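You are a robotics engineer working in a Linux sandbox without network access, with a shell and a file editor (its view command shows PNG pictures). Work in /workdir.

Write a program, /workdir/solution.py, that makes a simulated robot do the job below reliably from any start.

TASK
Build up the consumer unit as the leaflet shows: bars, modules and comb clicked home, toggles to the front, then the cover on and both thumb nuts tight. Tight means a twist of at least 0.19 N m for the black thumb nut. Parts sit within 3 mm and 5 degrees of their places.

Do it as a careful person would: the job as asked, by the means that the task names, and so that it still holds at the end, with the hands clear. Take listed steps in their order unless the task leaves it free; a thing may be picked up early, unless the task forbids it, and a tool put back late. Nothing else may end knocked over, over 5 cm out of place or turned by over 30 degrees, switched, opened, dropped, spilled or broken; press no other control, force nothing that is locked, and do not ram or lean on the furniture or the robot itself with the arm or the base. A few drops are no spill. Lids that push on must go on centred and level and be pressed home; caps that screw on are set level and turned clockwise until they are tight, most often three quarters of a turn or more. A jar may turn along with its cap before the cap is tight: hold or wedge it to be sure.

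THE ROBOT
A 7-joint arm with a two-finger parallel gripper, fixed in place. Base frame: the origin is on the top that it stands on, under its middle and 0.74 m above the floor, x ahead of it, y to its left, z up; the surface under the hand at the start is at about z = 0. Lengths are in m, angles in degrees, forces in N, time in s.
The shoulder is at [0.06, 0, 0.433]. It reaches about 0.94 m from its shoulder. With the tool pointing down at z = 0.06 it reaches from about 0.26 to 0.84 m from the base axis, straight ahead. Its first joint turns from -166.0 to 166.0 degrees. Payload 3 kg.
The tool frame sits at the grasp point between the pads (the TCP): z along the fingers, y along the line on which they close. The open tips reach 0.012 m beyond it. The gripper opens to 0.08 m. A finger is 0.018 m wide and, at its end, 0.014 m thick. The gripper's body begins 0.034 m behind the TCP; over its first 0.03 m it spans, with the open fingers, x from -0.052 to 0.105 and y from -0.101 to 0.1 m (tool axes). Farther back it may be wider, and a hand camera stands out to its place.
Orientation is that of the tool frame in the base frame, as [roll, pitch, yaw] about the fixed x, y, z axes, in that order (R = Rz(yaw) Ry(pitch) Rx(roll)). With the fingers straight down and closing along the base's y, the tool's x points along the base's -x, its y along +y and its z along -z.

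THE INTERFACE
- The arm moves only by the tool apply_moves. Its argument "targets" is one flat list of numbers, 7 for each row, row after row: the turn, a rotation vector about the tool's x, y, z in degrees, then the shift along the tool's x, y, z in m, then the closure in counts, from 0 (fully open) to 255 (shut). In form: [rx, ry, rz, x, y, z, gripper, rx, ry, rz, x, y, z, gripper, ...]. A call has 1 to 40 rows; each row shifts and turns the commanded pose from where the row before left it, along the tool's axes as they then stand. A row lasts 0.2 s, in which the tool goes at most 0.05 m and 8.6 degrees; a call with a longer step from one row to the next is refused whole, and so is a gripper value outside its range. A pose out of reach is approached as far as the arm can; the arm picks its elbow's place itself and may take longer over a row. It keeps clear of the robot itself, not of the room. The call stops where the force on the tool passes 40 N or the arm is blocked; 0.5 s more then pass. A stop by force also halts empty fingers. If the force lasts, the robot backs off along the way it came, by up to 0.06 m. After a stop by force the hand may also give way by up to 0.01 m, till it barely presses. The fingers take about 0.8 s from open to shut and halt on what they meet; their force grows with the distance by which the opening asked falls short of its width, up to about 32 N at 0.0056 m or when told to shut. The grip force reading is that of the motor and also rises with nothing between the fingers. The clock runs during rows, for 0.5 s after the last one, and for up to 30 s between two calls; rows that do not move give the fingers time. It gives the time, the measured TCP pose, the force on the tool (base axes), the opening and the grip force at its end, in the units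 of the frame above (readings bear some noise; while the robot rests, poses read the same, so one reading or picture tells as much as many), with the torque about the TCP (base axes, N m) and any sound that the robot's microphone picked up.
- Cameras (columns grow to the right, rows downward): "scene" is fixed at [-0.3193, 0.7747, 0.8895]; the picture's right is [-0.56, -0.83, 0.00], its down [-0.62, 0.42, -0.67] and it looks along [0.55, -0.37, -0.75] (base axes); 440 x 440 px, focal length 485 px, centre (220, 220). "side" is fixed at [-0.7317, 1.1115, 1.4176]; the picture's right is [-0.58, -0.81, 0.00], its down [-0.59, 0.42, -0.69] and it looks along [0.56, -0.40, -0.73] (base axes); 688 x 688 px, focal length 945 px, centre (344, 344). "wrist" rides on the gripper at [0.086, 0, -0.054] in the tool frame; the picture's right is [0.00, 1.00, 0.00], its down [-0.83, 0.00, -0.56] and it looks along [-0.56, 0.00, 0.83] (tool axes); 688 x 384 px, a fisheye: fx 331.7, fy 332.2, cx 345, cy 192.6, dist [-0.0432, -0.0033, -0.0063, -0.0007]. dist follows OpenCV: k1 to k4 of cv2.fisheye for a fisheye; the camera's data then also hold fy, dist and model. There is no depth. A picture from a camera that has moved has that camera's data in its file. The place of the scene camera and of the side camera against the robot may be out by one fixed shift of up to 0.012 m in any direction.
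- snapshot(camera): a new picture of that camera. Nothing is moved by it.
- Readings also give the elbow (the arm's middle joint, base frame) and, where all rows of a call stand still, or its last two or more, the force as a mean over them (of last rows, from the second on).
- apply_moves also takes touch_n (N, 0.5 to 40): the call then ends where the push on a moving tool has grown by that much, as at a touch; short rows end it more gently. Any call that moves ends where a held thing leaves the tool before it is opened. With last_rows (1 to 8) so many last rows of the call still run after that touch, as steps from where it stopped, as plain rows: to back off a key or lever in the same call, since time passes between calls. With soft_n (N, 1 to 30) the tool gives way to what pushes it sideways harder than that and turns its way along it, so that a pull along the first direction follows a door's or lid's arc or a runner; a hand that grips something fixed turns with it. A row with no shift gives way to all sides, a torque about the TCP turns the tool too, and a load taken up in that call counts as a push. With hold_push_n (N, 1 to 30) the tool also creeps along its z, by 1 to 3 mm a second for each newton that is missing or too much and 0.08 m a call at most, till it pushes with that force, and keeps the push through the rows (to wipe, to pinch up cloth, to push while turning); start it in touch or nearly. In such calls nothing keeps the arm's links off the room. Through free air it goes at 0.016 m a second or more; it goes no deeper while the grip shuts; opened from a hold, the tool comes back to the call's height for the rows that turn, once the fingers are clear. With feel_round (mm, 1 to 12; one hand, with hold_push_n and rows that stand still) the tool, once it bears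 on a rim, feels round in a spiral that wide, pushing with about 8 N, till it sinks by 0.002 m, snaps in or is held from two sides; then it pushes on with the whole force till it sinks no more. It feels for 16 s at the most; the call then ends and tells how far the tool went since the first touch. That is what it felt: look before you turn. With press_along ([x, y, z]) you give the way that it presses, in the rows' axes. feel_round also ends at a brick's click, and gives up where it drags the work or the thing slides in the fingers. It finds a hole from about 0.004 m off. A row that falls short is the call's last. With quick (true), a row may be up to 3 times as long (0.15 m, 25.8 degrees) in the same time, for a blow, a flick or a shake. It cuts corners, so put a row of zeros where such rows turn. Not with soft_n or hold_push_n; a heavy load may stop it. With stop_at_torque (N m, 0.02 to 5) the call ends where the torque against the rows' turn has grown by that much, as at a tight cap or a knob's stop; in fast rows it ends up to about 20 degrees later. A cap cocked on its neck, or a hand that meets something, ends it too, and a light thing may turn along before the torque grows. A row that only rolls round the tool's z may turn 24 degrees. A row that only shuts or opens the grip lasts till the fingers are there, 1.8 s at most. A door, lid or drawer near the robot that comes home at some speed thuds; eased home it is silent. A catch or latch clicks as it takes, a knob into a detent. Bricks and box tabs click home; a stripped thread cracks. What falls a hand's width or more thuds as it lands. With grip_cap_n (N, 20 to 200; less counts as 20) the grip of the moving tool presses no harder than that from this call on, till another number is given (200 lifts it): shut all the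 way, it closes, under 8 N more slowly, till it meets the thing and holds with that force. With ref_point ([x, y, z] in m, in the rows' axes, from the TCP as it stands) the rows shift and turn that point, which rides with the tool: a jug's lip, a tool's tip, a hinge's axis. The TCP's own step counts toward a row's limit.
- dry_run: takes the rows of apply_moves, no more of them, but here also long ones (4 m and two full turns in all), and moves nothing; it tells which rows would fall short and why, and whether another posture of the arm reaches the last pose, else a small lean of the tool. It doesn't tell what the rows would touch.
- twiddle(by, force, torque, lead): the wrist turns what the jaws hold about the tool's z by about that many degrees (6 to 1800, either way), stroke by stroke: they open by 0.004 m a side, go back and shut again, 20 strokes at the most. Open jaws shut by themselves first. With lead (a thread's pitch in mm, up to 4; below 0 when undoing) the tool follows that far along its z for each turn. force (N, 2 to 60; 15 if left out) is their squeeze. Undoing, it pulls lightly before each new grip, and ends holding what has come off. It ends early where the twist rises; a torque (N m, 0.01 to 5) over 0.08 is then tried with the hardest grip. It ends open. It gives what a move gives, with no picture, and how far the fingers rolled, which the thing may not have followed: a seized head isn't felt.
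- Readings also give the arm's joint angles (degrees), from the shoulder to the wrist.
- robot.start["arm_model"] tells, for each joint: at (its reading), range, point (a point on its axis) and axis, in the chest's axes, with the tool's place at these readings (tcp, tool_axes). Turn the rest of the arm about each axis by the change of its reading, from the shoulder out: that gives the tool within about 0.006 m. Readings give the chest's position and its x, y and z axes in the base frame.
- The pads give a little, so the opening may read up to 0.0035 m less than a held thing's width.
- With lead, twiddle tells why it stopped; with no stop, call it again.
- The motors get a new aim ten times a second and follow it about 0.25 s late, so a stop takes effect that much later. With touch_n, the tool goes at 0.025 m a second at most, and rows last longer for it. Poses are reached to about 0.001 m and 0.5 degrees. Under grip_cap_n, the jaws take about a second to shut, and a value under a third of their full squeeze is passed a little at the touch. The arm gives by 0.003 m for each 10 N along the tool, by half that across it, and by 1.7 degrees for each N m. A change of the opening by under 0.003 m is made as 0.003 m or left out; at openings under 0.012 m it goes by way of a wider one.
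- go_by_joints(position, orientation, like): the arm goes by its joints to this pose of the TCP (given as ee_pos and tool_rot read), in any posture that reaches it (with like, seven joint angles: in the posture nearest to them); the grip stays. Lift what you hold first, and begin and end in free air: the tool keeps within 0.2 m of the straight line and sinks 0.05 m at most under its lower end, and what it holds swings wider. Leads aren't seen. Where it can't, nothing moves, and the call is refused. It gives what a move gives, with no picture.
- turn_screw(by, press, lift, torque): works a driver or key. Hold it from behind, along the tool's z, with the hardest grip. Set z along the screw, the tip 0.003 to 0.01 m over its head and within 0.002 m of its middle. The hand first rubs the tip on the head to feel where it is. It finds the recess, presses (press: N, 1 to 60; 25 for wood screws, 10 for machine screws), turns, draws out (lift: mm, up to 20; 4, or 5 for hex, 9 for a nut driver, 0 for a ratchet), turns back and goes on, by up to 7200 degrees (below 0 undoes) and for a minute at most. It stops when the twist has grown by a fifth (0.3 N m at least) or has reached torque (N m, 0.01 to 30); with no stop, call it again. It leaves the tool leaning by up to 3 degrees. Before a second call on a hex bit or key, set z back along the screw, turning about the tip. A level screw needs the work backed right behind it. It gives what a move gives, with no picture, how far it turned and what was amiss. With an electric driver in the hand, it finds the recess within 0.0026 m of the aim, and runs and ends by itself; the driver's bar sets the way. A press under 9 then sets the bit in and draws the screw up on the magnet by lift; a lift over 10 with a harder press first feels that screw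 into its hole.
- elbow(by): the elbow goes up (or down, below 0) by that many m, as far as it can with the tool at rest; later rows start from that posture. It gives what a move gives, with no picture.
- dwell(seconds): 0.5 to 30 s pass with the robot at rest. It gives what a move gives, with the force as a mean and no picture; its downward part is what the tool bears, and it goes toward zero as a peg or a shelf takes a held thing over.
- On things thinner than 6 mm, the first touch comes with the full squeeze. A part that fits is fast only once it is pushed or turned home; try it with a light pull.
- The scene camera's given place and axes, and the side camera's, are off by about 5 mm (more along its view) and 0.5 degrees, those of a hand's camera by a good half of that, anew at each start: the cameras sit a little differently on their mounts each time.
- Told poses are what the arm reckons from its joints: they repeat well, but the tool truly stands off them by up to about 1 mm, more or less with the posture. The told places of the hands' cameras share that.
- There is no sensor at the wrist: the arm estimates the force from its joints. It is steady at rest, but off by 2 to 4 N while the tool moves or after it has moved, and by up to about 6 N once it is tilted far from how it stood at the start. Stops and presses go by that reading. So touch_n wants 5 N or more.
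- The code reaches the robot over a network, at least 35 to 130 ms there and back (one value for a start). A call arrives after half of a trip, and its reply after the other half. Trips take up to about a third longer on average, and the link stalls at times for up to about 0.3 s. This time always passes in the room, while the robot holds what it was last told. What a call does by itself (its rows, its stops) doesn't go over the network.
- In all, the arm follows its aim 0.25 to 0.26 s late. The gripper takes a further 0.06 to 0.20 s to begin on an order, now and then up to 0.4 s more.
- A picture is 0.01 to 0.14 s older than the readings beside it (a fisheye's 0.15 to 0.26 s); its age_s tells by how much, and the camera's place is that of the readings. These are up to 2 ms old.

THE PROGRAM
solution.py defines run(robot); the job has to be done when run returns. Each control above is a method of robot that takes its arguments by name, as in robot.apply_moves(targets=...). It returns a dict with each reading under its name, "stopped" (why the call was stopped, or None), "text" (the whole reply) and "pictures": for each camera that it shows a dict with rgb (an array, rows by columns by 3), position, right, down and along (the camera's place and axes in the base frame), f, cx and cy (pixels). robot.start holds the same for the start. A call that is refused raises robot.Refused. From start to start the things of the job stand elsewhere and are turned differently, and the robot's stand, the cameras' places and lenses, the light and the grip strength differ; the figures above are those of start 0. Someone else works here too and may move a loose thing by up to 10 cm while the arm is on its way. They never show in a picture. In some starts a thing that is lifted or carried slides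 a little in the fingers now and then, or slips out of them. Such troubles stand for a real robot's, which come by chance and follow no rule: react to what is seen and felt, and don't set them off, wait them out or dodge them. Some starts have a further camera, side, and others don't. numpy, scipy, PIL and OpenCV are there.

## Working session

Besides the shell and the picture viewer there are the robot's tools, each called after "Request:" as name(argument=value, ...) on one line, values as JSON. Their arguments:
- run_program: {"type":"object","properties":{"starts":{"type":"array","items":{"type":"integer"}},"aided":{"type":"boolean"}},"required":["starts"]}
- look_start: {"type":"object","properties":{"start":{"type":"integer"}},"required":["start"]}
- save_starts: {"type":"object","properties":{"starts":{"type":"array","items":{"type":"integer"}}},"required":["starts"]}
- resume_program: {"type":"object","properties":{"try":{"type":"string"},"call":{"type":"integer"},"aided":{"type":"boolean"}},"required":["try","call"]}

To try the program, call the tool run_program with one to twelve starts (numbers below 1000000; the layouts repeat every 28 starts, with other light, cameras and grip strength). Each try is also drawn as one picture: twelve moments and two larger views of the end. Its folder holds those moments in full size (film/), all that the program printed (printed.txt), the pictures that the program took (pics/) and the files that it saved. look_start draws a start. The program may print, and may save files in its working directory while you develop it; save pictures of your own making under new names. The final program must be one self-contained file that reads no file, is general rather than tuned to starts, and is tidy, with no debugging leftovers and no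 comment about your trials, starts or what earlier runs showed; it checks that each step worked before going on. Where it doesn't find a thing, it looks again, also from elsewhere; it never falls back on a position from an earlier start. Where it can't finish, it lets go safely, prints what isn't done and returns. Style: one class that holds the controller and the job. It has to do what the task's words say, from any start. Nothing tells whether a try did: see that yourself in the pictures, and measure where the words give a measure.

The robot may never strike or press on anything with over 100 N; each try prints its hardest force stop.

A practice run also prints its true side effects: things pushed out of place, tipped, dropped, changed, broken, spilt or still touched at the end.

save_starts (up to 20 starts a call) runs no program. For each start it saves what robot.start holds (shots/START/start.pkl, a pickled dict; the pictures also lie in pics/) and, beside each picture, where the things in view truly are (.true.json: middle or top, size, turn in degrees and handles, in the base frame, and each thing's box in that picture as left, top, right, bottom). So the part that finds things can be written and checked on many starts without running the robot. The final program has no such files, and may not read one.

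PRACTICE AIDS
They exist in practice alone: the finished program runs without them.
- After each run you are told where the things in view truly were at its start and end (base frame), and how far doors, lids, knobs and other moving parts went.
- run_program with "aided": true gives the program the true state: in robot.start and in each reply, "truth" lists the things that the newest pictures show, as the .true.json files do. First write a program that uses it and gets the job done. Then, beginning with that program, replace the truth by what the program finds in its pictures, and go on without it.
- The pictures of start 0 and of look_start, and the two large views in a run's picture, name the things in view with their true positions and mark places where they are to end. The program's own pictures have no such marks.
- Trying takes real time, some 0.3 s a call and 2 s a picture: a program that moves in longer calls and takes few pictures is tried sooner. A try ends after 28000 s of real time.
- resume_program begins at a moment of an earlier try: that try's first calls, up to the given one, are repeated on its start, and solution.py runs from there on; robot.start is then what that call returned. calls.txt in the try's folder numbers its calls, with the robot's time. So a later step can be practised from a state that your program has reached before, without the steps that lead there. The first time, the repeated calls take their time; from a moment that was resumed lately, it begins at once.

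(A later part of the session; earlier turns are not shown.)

```bash
cd /workdir && ls dev runs | head -100 && wc -l dev/p*.py && cat dev/p5_job.py
```

```text
dev:
__pycache__
ba.py
base.py
build.py
c.py
cam.py
cands.pkl
ch.py
cover.py
dbg.py
devsol.py
ed.py
exp.py
fall.py
fe.py
fitgeo.py
geo.py
kin.py
meas.py
mem.sh
n.sh
nutmap.py
off.py
p1_geo.py
p2_vis.py
p2b_find.py
p3_path.py
p4_kinds.py
p5_job.py
refind.py
sum.py
tool.py
tr.py
unit.json
unit2.json
vis.py
vw.py

runs:
002_start1
004_start0
005_start4
006_start0
007_start12
008_start12
009_start12
010_start12
011_start12
012_start12
013_start12
014_start0
014_start19
015_start0
015_start1
015_start2
015_start3
015_start4
015_start5
015_start6
015_start7
015_start8
015_start9
016_start12
017_start12
018_start0
018_start12
018_start19
018_start2
019_start0
020_start1
020_start12
021_start1
022_start1
023_start0
023_start10
023_start18
023_start2
024_start0
024_start10
024_start19
024_start2
025_start28
025_start29
025_start30
025_start31
025_start32
025_start33
025_start34
025_start35
025_start36
025_start37
025_start38
025_start47
026_start28
027_start28
027_start29
027_start34
027_start35
027_start38
  274 dev/p1_geo.py
  126 dev/p2_vis.py
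  237 dev/p2b_find.py
  115 dev/p3_path.py
  141 dev/p4_kinds.py
  896 dev/p5_job.py
 1789 total
class Stuck(RuntimeError):
    """The hand does not get to a pose."""


class Blocked(RuntimeError):
    """No grip on a thing is free."""


class Job:
    """Controls the arm and does the job.  A step that fails raises RuntimeError and is tried anew."""

    def __init__(self, robot):
        self.robot, self.reading, self.closure = robot, robot.start, 0
        self.wood, self.mount, self.spots = None, np.eye(4), []
        names = sorted(["unit", "leaflet"] + [name for name, _ in STEPS], key=list(KINDS).index)
        self.things = [Record(name=name, kind=KINDS[name], shape=KINDS[name].shape, rest=KINDS[name].rests[0],
                              T=None, known=False, goal=None, views=[], in_hand=None, stages=[]) for name in names]
        self.unit, self.cover, self.leaflet = self.things[:3]
        self.held, self.in_doubt, self.aim, self.misses, self.looks = None, None, None, [], {}

    # ------------------------------------------------------------ moving

    @property
    def tool(self):
        angles = Rotation.from_euler("xyz", self.reading["tool_rot"], degrees=True)
        return pose(self.reading["ee_pos"], angles.as_matrix())

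    @property
    def gap(self):
        return self.reading["finger_gap"]

    def send(self, rows, **options):
        """Runs the rows; tells whether all of them ran."""
        for piece in pieces(rows, 40):
            self.reading = self.robot.apply_moves(targets=np.ravel(piece).tolist(), **options)
            self.check_hold()
            if self.reading["stopped"] or any(key.startswith("out of reach") for key in self.reading):
                note("   stopped:", (self.reading["stopped"] or str([v for k, v in self.reading.items() if "reach" in k]))[:110], self.reading["wrist_force"]) if "as was asked" not in str(self.reading["stopped"]) else 0  #DBG
                return False
        return True

    def still(self, count):
        return [[0] * 6 + [self.closure]] * count

    def check_hold(self):
        if self.held:
            self.held.T = self.tool @ self.held.in_hand
            if self.gap < self.held.width - 0.006:
                lost, self.held = self.held, None
                lost.rest, lost.known = ASKEW, False
                raise RuntimeError(f"the {lost.name} is no longer in the hand")

    def follow(self, poses, step=0.04, **options):
        """Goes along the poses, and makes up for what the arm lags or gives at the end."""
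        for poses in (poses, poses[-1:]):
            ran = self.send(rows_along([self.tool] + poses, self.closure, step) + self.still(2), **options)
            distance, angle = difference(self.tool, poses[-1])
            if not ran or distance < 0.0025 and angle < 1.5 or distance > 0.03:
                break
        if distance > 0.005 or angle > 3:
            raise Stuck(f"the hand stopped {distance * 1000:.0f} mm and {angle:.0f} degrees short")

    def set_gap(self, gap):
        self.closure = closure_for(gap)
        self.send(self.still(1))

    def bodies(self, *without):
        """What stands on the table, as (shape, pose); the robot's own stand comes first."""
        bodies = [(STAND, np.eye(4))]
        for thing in self.things:
            if thing.known and not any(thing is other for other in without + (self.held,)):
                bodies.append((thing.shape, thing.T))
                if thing.name == "leaflet":
                    bodies.append((LEAFLET_FOOT, thing.T @ pose(axes=turn(30, X))))
        return bodies

    def loose_things(self):
        return [thing for thing in self.things if thing.kind.grips and thing.known]

    def small_parts(self):
        return [thing for thing in self.loose_things() if thing is not self.cover]

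    def load(self, gap=None):
        """What moves with the tool, as (shape, pose in the tool frame)."""
        hand = [(hand_shape(round(self.gap if gap is None else gap, 3)), np.eye(4))]
        return hand + [(self.held.shape, self.held.in_hand)] if self.held else hand

    def wrist_room(self, T):
        """How far the wrist stays from the leaflet, the one thing that stands as high, at a tool pose."""
        if not self.leaflet.known:
            return 1.0
        wrist = apply(inv(self.leaflet.T), [SHOULDER + wrist_at(T)])
        return gap_to_shape(self.leaflet.shape, wrist, 1.0) - WRIST_RADIUS

    def reaches(self, T):
        return within_reach(T) and self.wrist_room(T) > 0

    def route(self, goal):
        """The lowest clear way to a pose, as a list of legs."""
        start, load, bodies = self.tool, self.load(), self.bodies()
        needed = min(room(load, T, bodies, 0.015) for T in (start, goal)) - 0.002
        at_wrist = min(0, self.wrist_room(start), self.wrist_room(goal)) - 0.01
        near = norm((goal - start)[:2, 3]) < 0.05 and difference(start, goal)[1] < 30
        for extra in [None] * int(near) + [0.0, 0.025, 0.07, 0.14, 0.22]:
            if extra is None:
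                legs = [line(start, goal)]
            else:
                a, b = (lifted(load, T, TRAVEL_HEIGHT + extra) for T in (start, goal))
                over = [eased(T) for T in arc(a, b)]
                legs = [list(leg) for leg in np.array_split(over, len(over) // 16 + 1)]
                legs[0] = line(start, a) + line(a, eased(a)) + legs[0]
                if not alike_poses(over[-1], goal, 0.001, 1):
                    legs.append(line(over[-1], b) + line(b, goal))
            if all(room(load, T, bodies, 0.015) >= needed and self.wrist_room(T) >= at_wrist
                   for leg in legs for T in leg):
                return legs
        raise Stuck("there is no clear way for the hand")

    def raise_elbow(self):
        """Brings the elbow back on top; left alone it swings out sideways as the arm turns."""
        side = turn(bearing(wrist_at(self.tool))) @ Y
        if abs((self.reading["elbow"] - SHOULDER) @ side) > 0.035:
            self.reading = self.robot.elbow(by=0.3)
            self.check_hold()

    def move(self, goal):
        """Goes to a pose through free air, slowly where that leads down among the things."""
        self.raise_elbow()
        for leg in self.route(goal):
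            low = room(self.load(), leg[-1], [], 1.0) < 0.95 * TRAVEL_HEIGHT
            self.follow(leg, 0.012 if low else 0.04)
            self.raise_elbow()

    def can_follow(self, poses):
        rows = rows_along([self.tool] + poses, self.closure, 0.2, 45)
        reply = self.robot.dry_run(targets=np.ravel(rows[:40]).tolist())
        note("   dry:", reply["text"][:300].replace("\n", " | ")) if reply.get("would fall short") else 0  #DBG
        return not reply.get("would fall short")

    def rise(self, height):
        """Goes up out of the things to a height, as far as the arm can."""
        if self.tool[2, 3] < 0.13:
            way = self.way_out(self.tool, self.load(), self.bodies(), 0) or [shifted(self.tool, 0.1 * UP)]
            self.send(rows_along([self.tool] + way, self.closure, 0.02))
        top = eased(shifted(self.tool, max(0, height - self.tool[2, 3]) * UP))
        self.send(rows_along([self.tool, top], self.closure, 0.025))

    def straighten_arm(self):
        """Brings the arm back to its plain posture when the elbow or the wrist has wound up."""
        for radius, height, by_joints in ((0.45, 0.25, False), (0.45, 0.38, True), (0.55, 0.45, True)):
            joints = self.reading["joint angles"]
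            if abs(joints[2]) < 60 and abs(joints[4]) < 90:
                return
            self.rise(0.17)
            _, azimuth, _, heading, _, _ = to_polar(self.tool)
            azimuth, heading = np.clip(azimuth, -80, 80), np.clip(heading, -90, 180)
            T = from_polar(radius, azimuth, height, heading)
            note("straightening", joints, self.reading["joint angles"], flat(self.tool))  #DBG
            with suppress(Stuck):
                self.move(T)
            if by_joints:
                with suppress(self.robot.Refused):
                    self.reading = self.robot.go_by_joints(
                        position=T[:3, 3].tolist(), like=[azimuth, -10, 0, 140, 0, 50, -heading],
                        orientation=Rotation.from_matrix(T[:3, :3]).as_euler("xyz", degrees=True).tolist())
                self.check_hold()
            note("straightened", self.reading["joint angles"], self.reading["stopped"])  #DBG

    # ------------------------------------------------------------ seeing

    def photograph(self):
        """A picture from the hand camera, and the bodies that ride with the hand in it."""
        picture = self.robot.snapshot(camera="wrist")["pictures"]["wrist"]
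        return picture, [(shape, self.tool @ T) for shape, T in self.load(self.gap + 0.002)]

    def look(self):
        picture, hand = self.photograph()
        return make_view(picture, self.wood, self.mount, hand)

    def survey(self):
        """Pictures of the whole table."""
        shots = []
        for azimuth, heading in SURVEY:
            self.straighten_arm()
            self.move(from_polar(0.47, azimuth, 0.36, heading))
            shots.append(self.photograph())
        self.wood = table_colour([picture for picture, _ in shots])
        return [make_view(picture, self.wood, self.mount, hand) for picture, hand in shots]

    def look_round(self, place):
        """Pictures of the table round a place, from three sides."""
        radius, azimuth = to_polar(pose(place))[:2]
        views = []
        for heading in (-90, 0, 90) if radius > 0.35 else (-90, 90, 170):
            aim = place - 0.07 * turn(azimuth + heading) @ X
            reach, turned = to_polar(pose(aim))[:2]
            self.straighten_arm()
            self.move(from_polar(np.clip(reach, 0.37, 0.62), np.clip(turned, -100, 100), 0.31, heading))
            views.append(self.look())
        return views

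    def candidates(self, thing, views, region, rest, starts):
        """Poses of a thing in a rest that suit the colours, as (score, pose, rest)."""
        key = thing.name, len(thing.shape.paint)
        if key not in self.looks:
            self.looks[key] = make_looks(thing.shape)
        looks, level = self.looks[key], rest is not ASKEW
        poses = likely_poses(looks, thing.kind.key, views, region, rest.T)
        if thing.T is not None and rest is thing.rest:
            starts = starts + [thing.T]
        for _, T in poses[:1]:
            axes = T[:3, :3].T if not level else [UP] * (len(thing.kind.turns) == 1)
            starts = starts + [reversed_pose(thing.shape, T, axis) for axis in axes]
        poses += [climb(looks, T, views, 0.003, level) for T in starts]
        return [(score, T, rest) for score, T in poses]

    def credit(self, thing, T):
        """How credible a fallen thing's pose is (0 to 1): not its twin's, not afloat, nor sunk into anything heavy."""
        if any(shape is thing.shape and norm(middle(shape, T) - middle(shape, U)) < 0.014
               for shape, U in self.bodies(thing)):
            return 0
        alone = [(thing.shape, np.eye(4))]
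        afloat = max(0, room(alone, T, self.bodies(thing)))
        sunk = min(0, room(alone, T, self.bodies(thing, *self.small_parts())))
        return 1 / (1 + (afloat / 0.008) ** 2 + (sunk / 0.003) ** 2)

    def match_in_seat(self, thing, views):
        """How well a thing shows in its place in the unit, as (merit, pose, rest)."""
        seat = self.unit.T @ thing.goal
        T, quality, _ = settle(thing.shape, shifted(seat, 0.002 * UP), views, self.bodies(thing), (1, 1, 3, 1, 1, 1))
        upon = shifted(seat, max(0, (T - seat)[2, 3]) * UP)
        return quality * (quality > 0.25 and alike_poses(T, upon, 0.003, 8)), upon, ASKEW

    def search(self, thing, views, region, fallen):
        """The best match for a thing in a region, as (merit, pose, rest)."""
        others, fits = self.bodies(thing), [(0, None, None)]
        for rests in [thing.kind.rests, [ASKEW]][:1 + bool(thing.kind.grips)] if fallen else [[thing.rest]]:
            level, tried = rests[0] is not ASKEW, []
            starts, spread = ([], (5, 5, 0, 0, 0, 4)) if level else ([T for _, T, _ in fits[1:]], (6, 6, 6, 8, 8, 8))
            for view in views:
                hide(view, others, not level)
            found = [one for rest in rests for one in self.candidates(thing, views, region, rest, starts)]
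            found.sort(key=lambda one: -one[0])
            for score, T, rest in found:
                if score > 0.6 * found[0][0] and not any(alike(thing, T, other, 0.004, 8) for other in tried):
                    tried.append(T)
                    T, quality, visible = settle(thing.shape, T, views, others, spread)
                    if fallen and thing.kind.grips:
                        quality *= self.credit(thing, T) * min(1, 2 * visible) * (1 if level else 0.9)
                    fits.append((quality * np.sqrt(score), T, rest))
        if fallen and thing.goal is not None:
            fits.append(self.match_in_seat(thing, views))
        note("  search", thing.name, [(round(float(f[0]), 2), flat(f[1]), round(np.degrees(np.arccos(np.clip(f[1][2, 2], -1, 1)))), f[2].rank) for f in sorted(fits[1:], key=lambda f: -f[0])[:3]])  #DBG
        merit, T, rest = max(fits, key=lambda fit: fit[0])
        if thing is self.unit and merit and thing.T is not None and T[:3, 0] @ thing.T[:3, 0] < 0:
            T = reversed_pose(thing.shape, T)  # its front and back look much alike
        return merit, T, rest

    def locate(self, thing, views, reach=None, fallen=False, sure=SURE):
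        """Updates a thing's pose, within reach of where it was or anywhere.  Gives the merit, 0 if it does not show."""
        region = TABLE if reach is None else middle(thing.shape, thing.T)[:2] + [[-reach], [reach]]
        merit, T, rest = self.search(thing, views, region, fallen)
< truncated lines 371-716 >
...[1:, None] * shift
            if (any(norm(spot - middle(thing.shape, thing.T) - shift) < inland - 0.05 for spot, inland in self.spots)
                    and all(room(alone, shifted(thing.T, s), bodies, 0.003, False) >= needed for s in steps)
                    and any(self.at_ease(shifted(T, shift), width, bodies) for T, width in grips)):
                for T in touches:
                    clear = (room(hand, shifted(T, s), bodies, 0.004) > 0.003 for s in steps[::2])
                    way = self.reaches(shifted(T, shift)) and all(clear) and self.way_out(T, hand, self.bodies(), 0)
                    if way:
                        yield way[::-1] + [T], shift

    def drag(self, thing):
        """Draws a thing into the open with the shut fingertips pressed on it; tells whether there was a way."""
        for way, shift in islice(self.drags(thing), 20):
            if self.can_follow(arc(self.tool, way[0])[::-3][::-1] + way + [shifted(way[-1], shift)]):
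                note("  drag", thing.name, to_polar(way[-1]), shift * 1e3, flat(thing.T))  #DBG
                self.closure, self.aim = 255, way[-1]
                self.move(way[0])
                self.follow(way[1:-1] + [shifted(way[-1], 0.005 * UP)], 0.015, touch_n=12)
                self.send(rows_along([self.tool, shifted(way[-1], -0.006 * UP)], 255, 0.001), touch_n=6)
                self.send(rows_along([self.tool, shifted(self.tool, shift)], 255, 0.006), hold_push_n=8)
                self.rise(0.17)
                self.aim = None
                self.find_again(thing)
                return True
        return False

    def make_room(self, thing):
        """Sets aside the nearest neighbour of a thing that can be taken, or else draws the thing away."""
        def distance(other):
            return clearance(thing.shape, thing.T, [(other.shape, other.T)], 0.08)

        for other in sorted(self.small_parts(), key=distance):
            if other is not thing and distance(other) < 0.08 and self.plan(other, None):
                return self.set_aside(other)
        self.drag(thing)

    def bring_out_nuts(self):
        """Sets aside the nuts that could not be taken from above with the cover on."""
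        cover = self.cover
        for nut in [thing for thing in self.loose_things() if thing.name == "thumb nut"]:
            on_table, cover.T = cover.T, self.unit.T @ place_of(STEPS[-3])
            later = self.plan(nut, place_of(STEPS[-1]))
            cover.T = on_table
            if (later is None or later.seat is None) and self.plan(nut, None):
                self.set_aside(nut)

    def fetch(self, thing, goal):
        """Takes a thing so that it can be fitted; gives its pose in the unit."""
        for _ in range(6):
            plan = self.take(thing, goal)
            if plan.seat is not None:
                return plan.seat
            self.put_down(plan.stage)
        raise RuntimeError(f"no grip suits the {thing.name}")

    def unit_near(self, view, seat):
        """The unit's pose as this view shows it round a seat, free of the arm's own errors."""
        frame = pose(apply(self.unit.T, seat[:3, 3]))
        return fit_edges(self.unit.shape, self.unit.T, [view], self.bodies(self.unit),
                         (1, 1, 0.7, 0.15, 0.15, 0.3), (2, 1.2, 0.8), frame)[0]

    def come_over(self, seat):
        """Brings the held thing high over its seat, and makes sure of the unit's place."""
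        thing, unit = self.held, self.unit
        sure = 0.22 if thing is self.cover else 0.35  # the cover puts the unit in deep shade
        for _ in range(3):
            self.move(unit.T @ shifted(seat, UP * (thing.kind.hover + 0.06)) @ inv(thing.in_hand))
            T, quality, _ = settle(unit.shape, unit.T, [self.look_in_hand()], self.bodies(unit), (3, 3, 0, 0, 0, 1))
            note("   unit", six(inv(unit.T) @ T), round(quality, 2))  #DBG
            if quality > sure and alike_poses(T, unit.T, 0.006, 3):
                unit.T = T
                return
            self.in_doubt = unit
            self.find_again(unit)
        raise RuntimeError("the unit does not match its pictures")

    def line_up(self, seat):
        """Brings the held thing right over its seat; gives the seat's pose as last seen."""
        self.come_over(seat)
        thing, seen, share = self.held, self.unit.T, 1
        hover, foot = shifted(seat, thing.kind.hover * UP), thing.shape.corners[thing.shape.corners[:, 2] < 0.001]
        for _ in range(6):
            goal = seen @ hover @ inv(thing.in_hand)
            lowered = shifted(goal, (0.004 * thing.kind.round - thing.kind.hover) * UP)
            if goal[2, 2] > -np.cos(np.radians(15)) or room(self.load()[:1], lowered, self.bodies()) < 0:
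                raise RuntimeError(f"the {thing.name} has slid too far in the fingers")
            self.follow([between(self.tool, goal, share)], 0.015)
            seen = self.unit_near(self.look_in_hand(), seat)
            error = inv(seen @ hover) @ thing.T
            miss = np.abs(apply(error, foot) - foot)[:, :2].max()
            note("   error", six(error), round(miss * 1000, 2), "unit", six(inv(self.unit.T) @ seen))  #DBG
            if miss < thing.kind.play:
                break
            share = 0.7 if miss < 0.002 else 1
        return seen @ seat

    def lower(self, target, force, beyond=0.003, step=0.002):
        """Lowers the held thing till it bears with this force; gives its height over the target."""
        end = shifted(self.tool, -((self.held.T - target)[2, 3] + beyond) * UP)
        self.send(rows_along([self.tool, end], self.closure, step), touch_n=force)
        note("   lowered", six(inv(target) @ self.held.T), self.reading["wrist_force"], self.reading.get("heard"))  #DBG
        return (self.held.T - target)[2, 3]

    def clicked(self):
        return any(sound in str(self.reading.get("heard")) for sound in ("snap", "click"))

    def press(self, target):
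        """Presses on the held thing, harder and harder; tells whether it clicked."""
        if not self.clicked():
            self.lower(target, 26, 0.008, 0.001)
        for feel in ({}, dict(feel_round=2)):
            if not self.clicked():
                self.send(self.still(8), hold_push_n=30, **feel)
                note("   pressed", feel, flat(self.tool), self.reading["wrist_force"], self.reading.get("heard"))  #DBG
        return self.clicked()

    def click_in(self, seat):
        """Presses the held thing home."""
        for _ in range(3):
            target = self.line_up(seat)
            if self.lower(target, 8) > 0.007:
                self.send(self.still(6), hold_push_n=8, feel_round=2)
                note("   felt", six(inv(target) @ self.held.T), self.reading["stopped"])  #DBG
            if (self.held.T - target)[2, 3] < 0.007 and self.press(target):
                return self.let_go()
            self.follow([shifted(self.tool, 0.03 * UP)], 0.01)
        raise RuntimeError(f"the {self.held.name} does not click home")

    def put_cover_on(self, seat):
        for _ in range(3):
            target = self.line_up(seat)
            if self.lower(target, 6) > 0.004:
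                self.send(self.still(8), hold_push_n=10, feel_round=4)
                note("   felt", six(inv(target) @ self.held.T), self.reading["stopped"])  #DBG
            if self.lower(target, 8) < 0.004:
                return self.let_go()
            self.follow([shifted(self.tool, 0.04 * UP)], 0.01)
        raise RuntimeError("the cover does not go over its studs")

    def screw_on(self, seat):
        """Pushes and turns the held nut down its stud till it cannot fall off, and tightens it."""
        for _ in range(3):
            target = self.line_up(seat)
            self.lower(target, 6)
            self.send(self.still(6), hold_push_n=8, feel_round=3)
            note("   felt", six(inv(target) @ self.held.T), self.reading["stopped"], self.reading["wrist_force"])  #DBG
            roll = np.clip(to_polar(self.tool)[3] + 110, 0, 200)
            self.send([[0, 0, roll / 25, 0, 0, 0, self.closure]] * 25, hold_push_n=6)
            note("   rolled", roll, six(inv(target) @ self.held.T), self.reading["stopped"], self.reading["wrist_force"])  #DBG
            if (self.held.T - target)[2, 3] < 0.009:
                return self.tighten(target)
            self.follow([shifted(self.tool, 0.03 * UP)], 0.01)
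        raise RuntimeError("the thumb nut does not go onto its stud")

    def tighten(self, target):
        """Turns the nut between the fingers till the twist has risen twice in a row."""
        self.held, stops = None, 0
        self.set_gap(self.gap + 0.014)
        for _ in range(8):
            self.follow(arc(self.tool, tool_down(target[:3, 3] + 0.017 * UP, bearing(outward(target)) + 90)), 0.01)
            self.reading = self.robot.twiddle(by=900, force=30, torque=TIGHT, lead=1.0)
            note("   twiddle", self.reading["stopped"], self.reading["fingers rolled"], (self.tool - target)[:3, 3] * 1e3, to_polar(self.tool)[3:], self.gap, self.reading["joint angles"])  #DBG
            if self.gap < 0.02:
                break
            self.closure, roll = closure_for(self.gap), -45 - self.reading["joint angles"][6]
            self.send([[0, 0, roll / 20, 0, 0, 0, self.closure]] * 20)  # the last joint goes back to mid-range
            stops = stops + 1 if "torque" in str(self.reading["stopped"]) else 0
            if stops == 2:
                return self.follow([shifted(self.tool, 0.05 * UP)], 0.025)
        raise RuntimeError("the thumb nut does not get tight")

    def install(self, seat):
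        """Fits the held thing.  If that fails, the hand leaves the unit the way it came."""
        try:
            {"cover": self.put_cover_on, "thumb nut": self.screw_on}.get(self.held.name, self.click_in)(seat)
        except RuntimeError:
            above = shifted(self.tool, max(0, 0.16 - self.tool[2, 3]) * UP)
            self.send(rows_along([self.tool, above], self.closure, 0.01))
            raise

    def finish_in_place(self, thing, seat):
        """Presses home or tightens a thing that already sits in its place."""
        self.grasp(thing, seat)
        if thing.name == "thumb nut":
            return self.tighten(self.unit.T @ seat)
        if thing.name != "cover":
            self.press(self.unit.T @ seat)
        self.let_go()

    def check_seated(self, thing, seat):
        """Makes sure that a part sits in its place; from then on it counts as a part of the unit."""
        view, thing.T = self.look(), self.unit.T @ seat
        seen = self.unit_near(view, seat)
        others = self.bodies(thing, self.unit) + [(self.unit.shape, seen)]
        thing.T, quality, _ = settle(thing.shape, seen @ seat, [view], others, (2, 2, 2, 2, 2, 2))
        note("   seated", six(inv(seen @ seat) @ thing.T), round(quality, 2))  #DBG
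        if quality < 0.25 or not alike(thing, thing.T, seen @ seat, 0.004, 5):
            raise RuntimeError(f"the {thing.name} does not sit in its place")
        self.unit.shape = joined(self.unit.shape, thing.shape, seat[:3, 3])
        self.things = [other for other in self.things if other is not thing]

    # ------------------------------------------------------------ the job

    def back_off(self):
        """Gets the hand out of whatever it was doing; what it holds goes back on the table."""
        if not self.held:
            self.set_gap(min(0.08, self.gap + 0.012))
        self.rise(0.17)
        self.straighten_arm()
        if self.held:
            thing = self.held
            self.look_in_hand()
            tool = inv(thing.in_hand)
            stage = self.stage_for(thing, tool, thing.width, {}, rests_for(thing.kind, tool, thing.width, -0.008))
            if stage is None:
                raise RuntimeError(f"there is no place for the {thing.name}")
            self.put_down(stage)

    def leave(self):
        """Ends with an empty hand, clear of everything."""
        with suppress(RuntimeError):
            self.back_off()
        if self.held:
            down = rows_along([self.tool, shifted(self.tool, -self.tool[2, 3] * UP)], self.closure, 0.01)
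            with suppress(RuntimeError):
                self.send(down, touch_n=6)
                self.let_go()
        self.rise(0.25)

    def seat_under(self, thing, goal):
        """The thing's pose in the unit, if it sits at its goal already."""
        slack = 0.004 * UP if thing.name == "thumb nut" else 0
        seats = (goal @ pose(axes=turn(angle)) for angle in thing.kind.turns)
        return next((seat for seat in seats
                     if alike_poses(thing.T, shifted(self.unit.T @ seat, slack), 0.003 + norm(slack), 10)), None)

    def fit(self, step):
        name, goal = step[0], place_of(step)
        thing = min((thing for thing in self.things if thing.name == name),
                    key=lambda t: abs(stretch(tool_down(t.T[:3, 3], 0)) - 0.5) if t.known else np.inf)
        trouble, self.in_doubt, thing.goal = None, thing, goal
        for attempt in range(ATTEMPTS):
            note("==", step, attempt, self.reading["time_s"], self.reading["joint angles"]); checkpoint(self)  #DBG
            try:
                if trouble:
                    self.back_off()
                self.straighten_arm()
                if self.in_doubt is not thing:
                    with suppress(RuntimeError):
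                        self.find_again(self.in_doubt)
                    self.in_doubt = thing
                if trouble or not thing.known:
                    self.find_again(thing)
                seat = self.seat_under(thing, goal)
                if seat is not None:
                    self.finish_in_place(thing, seat)
                else:
                    if isinstance(trouble, Blocked) and not self.plan(thing, goal):
                        self.make_room(thing)
                    if name == "cover" and attempt < 3:
                        self.bring_out_nuts()
                    seat = self.fetch(thing, goal)
                    self.install(seat)
                return self.check_seated(thing, seat)
            except RuntimeError as error:
                trouble = error
                if self.aim is not None:
                    self.misses, self.aim = self.misses + [self.aim], None
                print(f"Setback: {trouble}.")
                note("SETBACK", trouble)  #DBG
        raise RuntimeError(f"the {name} could not be fitted")

    def run(self):
        steps = list(STEPS)
        try:
            self.find_everything()
            while steps:
                self.fit(steps[0])
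                steps.pop(0)
        except (RuntimeError, self.robot.Refused) as trouble:
            print(f"Stopped: {trouble}. Not fitted: {', '.join(name for name, _ in steps)}.")
            note("STOPPED", trouble)  #DBG
        else:
            print("The consumer unit is built up.")
        self.leave()


def run(robot):
    Job(robot).run()
```

```bash
cd /workdir && sed -n 255,610p dev/p5_job.py
```

```text
        if thing is self.unit and merit and thing.T is not None and T[:3, 0] @ thing.T[:3, 0] < 0:
            T = reversed_pose(thing.shape, T)  # its front and back look much alike
        return merit, T, rest

    def locate(self, thing, views, reach=None, fallen=False, sure=SURE):
        """Updates a thing's pose, within reach of where it was or anywhere.  Gives the merit, 0 if it does not show."""
        region = TABLE if reach is None else middle(thing.shape, thing.T)[:2] + [[-reach], [reach]]
        merit, T, rest = self.search(thing, views, region, fallen)
        if merit < sure:
            return 0
        if thing.kind.round:
            T[:3, :3] = upright(T[:3, 2]).T
        thing.T, thing.rest, thing.known = T, rest, True
        return merit

    def find_again(self, thing):
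        """Looks for a thing in any pose: round its last place, and if in doubt on the whole table."""
        sightings, last = [], thing.T
        for everywhere in (last is None, True):
            if everywhere:
                merit, T, rest = self.search(thing, self.survey(), TABLE, True)
                if not merit:
                    break
                thing.T, thing.rest = T, rest
            thing.known = False
            views = self.look_round(middle(thing.shape, thing.T))
            if self.unit.known and clearance(thing.shape, thing.T, [(self.unit.shape, self.unit.T)], 0.1) < 0.1:
                self.locate(self.unit, views, 0.12, sure=3 * SURE)
            merit = self.locate(thing, views, 0.2, fallen=True)
            if merit:
                sightings.append((merit, thing.T, thing.rest, views))
            if merit > 2 * SURE:
                break
        if not sightings:
            thing.T, thing.known = last, thing is self.unit and last is not None  # the hand keeps clear of the unit
            raise RuntimeError(f"the {thing.name} is nowhere to be seen")
        thing.known = True
        _, thing.T, thing.rest, thing.views = max(sightings, key=lambda sighting: sighting[0])
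        self.check_neighbours(thing, thing.views)

    def is_gone(self, thing, views):
        """Whether the views show a thing's place without it."""
        match, visible = colour_match(thing.shape, thing.T, views, self.bodies(thing))
        note("  gone", thing.name, round(match, 2), round(visible, 2)) if visible > 0.6 and match < 0.15 else 0  #DBG
        return visible > 0.6 and match < 0.15

    def check_neighbours(self, thing, views):
        """Follows a thing's neighbours where they were nudged, and looks for those that are gone."""
        place = middle(thing.shape, thing.T)
        for other in self.loose_things():
            if other is thing or norm(middle(other.shape, other.T) - place) > 0.15:
                continue
            if self.is_gone(other, views):
                with suppress(RuntimeError):
                    self.find_again(other)
            elif len(views) > 1 and other.rest is not ASKEW:
                self.locate(other, views, 0.05, sure=2 * SURE)

    def find_leaflet(self, views):
        """Finds the leaflet behind the unit.  Only its edges tell where its ends are."""
        leaflet = self.leaflet
        leaflet.T = self.unit.T @ shifted(leaflet.rest.T, 0.25 * Y)
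        leaflet.known = bool(self.locate(leaflet, views, 0.25))
        fits = [settle(leaflet.shape, leaflet.T @ pose(x * X), views, self.bodies(leaflet), (12, 12, 0, 0, 0, 3))
                for x in np.linspace(-0.15, 0.15, 11)]
        leaflet.T = max(fits, key=lambda fit: fit[1])[0]

    def find_everything(self):
        """Finds the things, and learns from the unit how the camera sits on its mount."""
        views = self.survey()
        if not self.locate(self.unit, views):
            self.find_again(self.unit)
        self.unit.T = max(self.unit.T, reversed_pose(self.unit.shape, self.unit.T),
                          key=lambda T: paint_share(views, PAINT["label"], apply(T, LABEL)).mean())
        self.locate(self.cover, views)
        self.find_leaflet(views)
        close = []
        for x, y, heading in ROUND_THE_UNIT:
            T = self.unit.T @ tool_down([x, y, 0.16], heading)
            if within_reach(T) and room(self.load(), T, self.bodies()) > 0.015:
                self.straighten_arm()
                with suppress(Stuck):
                    self.move(T)
                close.append(self.look())
        self.unit.T, support = fit_edges(self.unit.shape, self.unit.T, close, self.bodies(self.unit),
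                                         (10, 10, 0, 0, 0, 3), (7, 5, 3, 2, 1.5, 1, 0.8), calibrate=True)
        if support < 0.25:
            raise RuntimeError("the unit does not match its pictures")
        self.mount = inv(close[0].told) @ close[0].T
        note("mount", six(self.mount), "unit", flat(self.unit.T), round(support, 2), len(close))  #DBG
        for view in views:
            view.T, view.masks = view.told @ self.mount, {}
        self.find_leaflet(views)
        for thing in self.things:
            if thing.kind.grips:
                self.locate(thing, views + close)
        self.map_table(views)

    def map_table(self, views):
        """Notes the places within easy reach, each with its distance from the table's edge and from clutter."""
        grid = np.stack(np.meshgrid(*(np.arange(lo, hi, 0.01) for lo, hi in TABLE.T), [0]), -1)[:, :, 0]
        for view in views:
            hide(view, self.bodies(), behind=True)
        wood = cv2.medianBlur(np.uint8(100 * paint_share(views, PAINT["wood"], grid)), 7)
        inland = cv2.distanceTransform(np.uint8(wood > 68), cv2.DIST_L2, 5) / 100
        self.spots = [(spot, width) for spot, width in zip(grid[::4, ::4].reshape(-1, 3), inland[::4, ::4].flat)
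                      if width > 0.06 and 0.3 < norm((spot - SHOULDER)[:2]) < 0.62]

    def review(self, thing):
        """Takes a close look at a thing and its neighbours; tells whether it is still there."""
        view, place = self.look(), middle(thing.shape, thing.T)
        if thing.views:
            there = (not self.is_gone(thing, [view]) and self.locate(thing, [view] + thing.views, 0.06, fallen=True)
                     and norm(middle(thing.shape, thing.T) - place) < 0.015)
        else:
            there = self.locate(thing, [view], 0.06, sure=2 * SURE)
        if there:
            self.check_neighbours(thing, [view])
        return there

    # ------------------------------------------------------------ planning

    def way_out(self, T, load, bodies, sideways):
        """A clear way from a pose up into free air that first goes at least so far sideways."""
        groups = [([part], group, room([part], T, group, margin, False) - 0.001)
                  for part in load for group, margin in ((bodies[:1], 0.012), (bodies[1:], 0.003))]
        starts = [] if sideways else [0.02 * UP, -0.02 * T[:3, 2], 0.02 * (X + UP)]
        starts += [length * turn(angle) @ outward(T) + 0.003 * UP
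                   for length in (0.03, 0.06, 0.09) if length >= sideways for angle in (0, 45, -45, 90, -90)]
        lift = max(0.06, 0.11 - T[2, 3])
        for first, spread in product(starts, (0.6, 0) if stretch(shifted(T, lift * UP)) < 0.25 else (0, 0.6)):
            near = shifted(T, first)
            far = shifted(near, (lift - first[2]) * (UP + spread * outward(T)))
            way = [near, far, eased(lifted(load, far, TRAVEL_HEIGHT))]
            poses = (P for A, B in zip([T] + way, way) for P in line(A, B, 0.01))
            if all(map(self.reaches, way)) and all(room(part, P, group, needed, False) >= needed
                                                   for P in poses for part, group, needed in groups):
                return way
        return None

    def seat_for(self, thing, goal, grip):
        """The thing's pose in the unit that suits a grip best, with its cost, if the hand fits there."""
        options = []
        for angle in thing.kind.turns:
            seat = goal @ pose(axes=turn(angle))
            T = seat @ grip
            cost = (1 - np.cos(np.radians(bearing(-T[:2, 0]) - thing.kind.heading))) / 2
            options.append((cost, seat))
        for cost, seat in sorted(options, key=lambda o: o[0]):
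            T = self.unit.T @ seat @ grip
            if within_reach(T, 8) and within_reach(shifted(T, 0.1 * UP), 8):
                return cost, seat
        return np.inf, None

    def free_spots(self, thing):
        """Places with bare table round them; the roomy ones near the thing come first."""
        size, bodies, spots = norm(np.ptp(thing.shape.bounds, axis=0)[:2]) / 2, self.bodies(thing), []
        for spot, inland in self.spots:
            free = min(gap_to_shape(shape, apply(inv(T), [spot + 0.01 * UP]), 1.0) for shape, T in bodies)
            spare = min(free - 0.025, inland - 0.06) - size
            if spare > 0:
                awkward = 2 * max(0, abs(norm((spot - SHOULDER)[:2]) - 0.45) - 0.08)
                spots.append((norm(spot - middle(thing.shape, thing.T)) - 6 * min(spare, 0.05) + awkward, spot))
        return [spot for _, spot in sorted(spots, key=lambda s: s[0])]

    def at_ease(self, T, width, bodies):
        """Whether the hand has room at T and over it, and the arm has some reach to spare."""
        hand = self.load(width + 0.016)[:1]
        return (within_reach(T, 15, 0.03) and not strained(T) and abs(bearing(wrist_at(T)) + 10) < 100
                and not self.misgivings(T)
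                and all(self.wrist_room(P) > 0.03 and room(hand, P, bodies, 0.01, False) >= 0.01
                        for P in (T, shifted(T, 0.1 * UP))))

    def misgivings(self, T):
        """A cost for a tool pose that is like those at which a step has failed."""
        return sum(3 * (T[:3, 2] @ miss[:3, 2] > 0.97) + (T[:3, 0] @ miss[:3, 0] > 0.8)
                   for miss in self.misses if norm((T - miss)[:3, 3]) < 0.015)

    def stages(self, thing, rest):
        """Frames on the table in which a thing in this rest can be taken on to the next stage."""
        bodies = self.bodies(thing)
        frames = (pose(spot, self.unit.T[:3, :3] @ turn(angle))
                  for spot in self.free_spots(thing) for angle in (0, 45, -45, 90, -90, 135, -135, 180))
        return list(islice((F for F in frames if not any(alike_poses(F, used, 0.05, 10) for used in thing.stages)
                            and any(self.at_ease(F @ T, width, bodies) for T, width in exits(thing.kind, rest))), 64))

    def stage_for(self, thing, tool, width, frames, ways):
        """A pose on the table for a gripped thing, in one of these ways; frames keeps the stages found so far."""
        bodies = self.bodies(thing)
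        for rest, T, _ in ways:
            if id(rest) not in frames:
                frames[id(rest)] = self.stages(thing, rest)
            for F in frames[id(rest)]:
                if self.at_ease(F @ T @ tool, width, bodies):
                    return Record(T=F @ T, frame=F, rest=rest)
        return None

    def grip_options(self, thing, goal):
        """The grips on a thing that are within reach, the best first."""
        options, hand, stand = [], hand_shape(0.04), self.bodies()[:1]
        for grip, T, rise in grips_at(thing.kind, thing.T):
            if not self.reaches(T):
                continue
            seats = grip.seats and rise < 0.001 and goal is not None
            (cost, seat), ways = self.seat_for(thing, goal, grip.T) if seats else (0, None), []
            if seat is None:
                ways = list(islice(rests_for(thing.kind, inv(thing.T) @ T, grip.width), 2))
                ways = [way for way in ways if way[0].rank == ways[0][0].rank]
                if not ways:
                    continue
                cost = 5 + 3 * ways[0][0].rank + ways[0][2] / 20
            _, _, _, heading, *lean = to_polar(T)
            cost += 60 * (rise - clearance(hand, T, stand, 0.006)) + grip.cost
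            cost += norm(lean) / 40 + abs(heading - 45) / 400 + abs(T[2, 1])
            cost += 40 * max(0, 0.29 - stretch(T)) + 20 * max(0, stretch(T) - 0.69)
            cost += 8 * strained(T) + self.misgivings(T)
            cost -= self.aim is not None and alike_poses(T, self.aim, 0.008, 4)
            options.append(Record(cost=cost, T=T, width=grip.width, seat=seat, ways=ways))
        return sorted(options, key=lambda option: option.cost)

    def opening_for(self, thing, T, width, margin):
        """An opening with which the hand fits round a thing at T, if there is one."""
        stand, *others = self.bodies(thing)
        for gap in (width + 0.016, width + 0.005 + margin):
            hand = self.load(gap)
            if (fits_round(thing.kind, inv(thing.T) @ T, gap) and room(hand, T, others, margin, False) >= margin
                    and room(hand, shifted(T, 0.012 * X), [stand]) > 0):
                return gap
        return None

    def plans(self, thing, goal):
        """Ways to take a thing: so that it can be fitted at the goal, or else put down in a better place."""
        frames = {}
        for margin, option in product((0.003, 0.0005), self.grip_options(thing, goal)):
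            T, width = option.T, option.width
            gap, in_hand = self.opening_for(thing, T, width, margin), inv(T) @ thing.T
            stage = gap and self.stage_for(thing, inv(in_hand), width, frames, option.ways)
            if not gap or option.ways and not stage:
                continue
            for sideways in (0, 0.03, 0.09):
                down = self.way_out(T, self.load(gap), self.bodies(), sideways)
                up = down and self.way_out(T, self.load(width) + [(thing.shape, in_hand)], self.bodies(thing), sideways)
                if not up:
                    break
                yield Record(**vars(option), gap=gap, stage=stage, top=down[2], above=down[1],
                             way_down=[down[1], down[0], T], way_up=up)

    def plan(self, thing, goal):
        """The best way to take a thing that the arm can follow, if there is one."""
        for plan in islice(self.plans(thing, goal), 60):
            near = alike_poses(self.tool, plan.above, 0.04, 30)
            way_in = [] if near else arc(self.tool, plan.top)[::-3][::-1]
            if self.can_follow(way_in + plan.way_down + plan.way_up):
                note("  plan", thing.name, round(plan.cost, 2), to_polar(plan.T).round(2), round(plan.gap, 3), "seat" if plan.stage is None else flat(plan.stage.T), (plan.way_down[-2] - plan.T)[:3, 3] * 1e3, (plan.way_up[0] - plan.T)[:3, 3] * 1e3)  #DBG
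                return plan
        return None

    # ------------------------------------------------------------ handling

    def approach(self, thing, goal):
        """Brings the open hand over a thing and takes a close look; gives the plan for taking it."""
        above = None
        for _ in range(7):
            plan = self.plan(thing, goal)
            if plan is None:
                raise Blocked(f"the hand cannot get at the {thing.name}")
            self.aim = plan.T
            if above is not None and alike_poses(above, plan.above, 0.012, 16):
                return plan
            self.closure, above = closure_for(plan.gap), plan.above
            if not alike_poses(self.tool, above, 0.04, 30):
                self.move(plan.top)
            self.follow([above])
            if not self.review(thing):
                self.find_again(thing)
                above = None
        raise RuntimeError(f"the {thing.name} does not stay in sight")

    def grasp(self, thing, goal):
        plan, self.in_doubt = self.approach(thing, goal), thing
        self.set_gap(plan.gap)
        self.follow(plan.way_down, 0.015, touch_n=12)
        self.set_gap(0)
        if abs(self.gap - plan.width) > 0.004:
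            raise RuntimeError(f"the fingers closed to {self.gap * 1000:.0f} mm on the {thing.name}")
        thing.in_hand, thing.width, self.held = inv(self.tool) @ thing.T, self.gap, thing
        thing.in_hand[1, 3], thing.views, self.aim = (inv(plan.T) @ thing.T)[1, 3], [], None
        return plan

    def take(self, thing, goal):
        plan = self.grasp(thing, goal)
        self.follow(plan.way_up, 0.025)
        self.straighten_arm()
        return plan

    def look_in_hand(self):
        """Measures how the held thing sits between the pads, where it may have slid or swung; gives the view."""
        thing, tool, view, fits = self.held, self.tool, self.look(), []
        view.hand.pop()
        for angle, x, z in product((0, -15, 15, -30, 30), (0, -0.008, 0.008), (0, 0.005, 0.01)):
            start = tool @ pose([x, 0, z], turn(angle, Y)) @ thing.in_hand
            T, quality, _ = settle(thing.shape, start, [view], self.bodies(), (4, 0.5, 4, 1, 6, 1), tool)
            unmoved = alike_poses(T, tool @ thing.in_hand, 0.002, 2.5)
            fits.append((quality + 0.05 * unmoved, unmoved, T))
            quality, unmoved, thing.T = max(fits, key=lambda fit: fit[0])
            if len(fits) >= 3 and unmoved and quality > 0.55:
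                break
        note("   in hand", six(thing.in_hand @ inv(inv(tool) @ thing.T)), round(quality, 2), round(fits[0][0], 2) if len(fits) > 3 else "")  #DBG
        thing.in_hand = inv(tool) @ thing.T
        view.hand.append((thing.shape, thing.T))
        return view

    def let_go(self):
        """Takes the push off, opens the fingers and lifts them clear."""
        give = 0.0003 * self.reading["wrist_force"][2]
        if give > 0.002:
            self.send(rows_along([self.tool, shifted(self.tool, (give - 0.001) * UP)], self.closure))
        self.held = None
        self.set_gap(self.gap + 0.012)
        self.follow([shifted(self.tool, 0.05 * UP)], 0.025)

    def put_down(self, stage):
        """Stands the held thing on the table, to be taken anew."""
        thing = self.held
        self.aim = stage.T @ inv(thing.in_hand)
        self.move(shifted(self.aim, 0.03 * UP))
        self.look_in_hand()
        T = stage.T @ inv(thing.in_hand)
        T = lifted(self.load(), T if alike_poses(T, self.aim, 0.02, 15) else self.aim, 0)
        self.follow([shifted(T, 0.01 * UP)], 0.015)
        self.send(rows_along([self.tool, shifted(T, -0.002 * UP)], self.closure, 0.002), touch_n=6)
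        self.let_go()
        thing.T, thing.rest, self.aim = stage.T, stage.rest, None
        thing.stages.append(stage.frame)

    def set_aside(self, thing):
        """Moves a thing to a place with room round it."""
        self.put_down(self.take(thing, None).stage)

    def drags(self, thing):
        """Ways to draw a thing to where it can be taken: the way down onto it, and the shift."""
        hand, bodies, alone = self.load(0), self.bodies(thing), [(thing.shape, np.eye(4))]
        grips = [(T, grip.width) for grip, T, _ in grips_at(thing.kind, thing.T) if T[2, 2] < -0.997]
        needed = room(alone, thing.T, bodies, 0.003, False) - 0.001
        touches = []
        for (roll, pitch), heading in product(DRAG_LEANS, range(0, 360, 20)):
            T = tool_down(middle(thing.shape, thing.T), heading) @ pose(axes=turn(1, [roll, pitch, 0]))
            while room(hand, T, [(thing.shape, thing.T)]) < 0:
                T = shifted(T, 0.002 * UP)
            if self.reaches(T) and not self.misgivings(T) and room(hand, T, bodies, 0.004) >= 0.004:
                touches.append(T)
        for length, angle in product((0.03, 0.06, 0.1, 0.15, 0.22, 0.3), range(0, 360, 15)):
            shift = length * self.unit.T[:3, :3] @ turn(angle) @ X
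            steps = np.linspace(0, 1, int(length * 200))[1:, None] * shift
            if (any(norm(spot - middle(thing.shape, thing.T) - shift) < inland - 0.05 for spot, inland in self.spots)
                    and all(room(alone, shifted(thing.T, s), bodies, 0.003, False) >= needed for s in steps)
```

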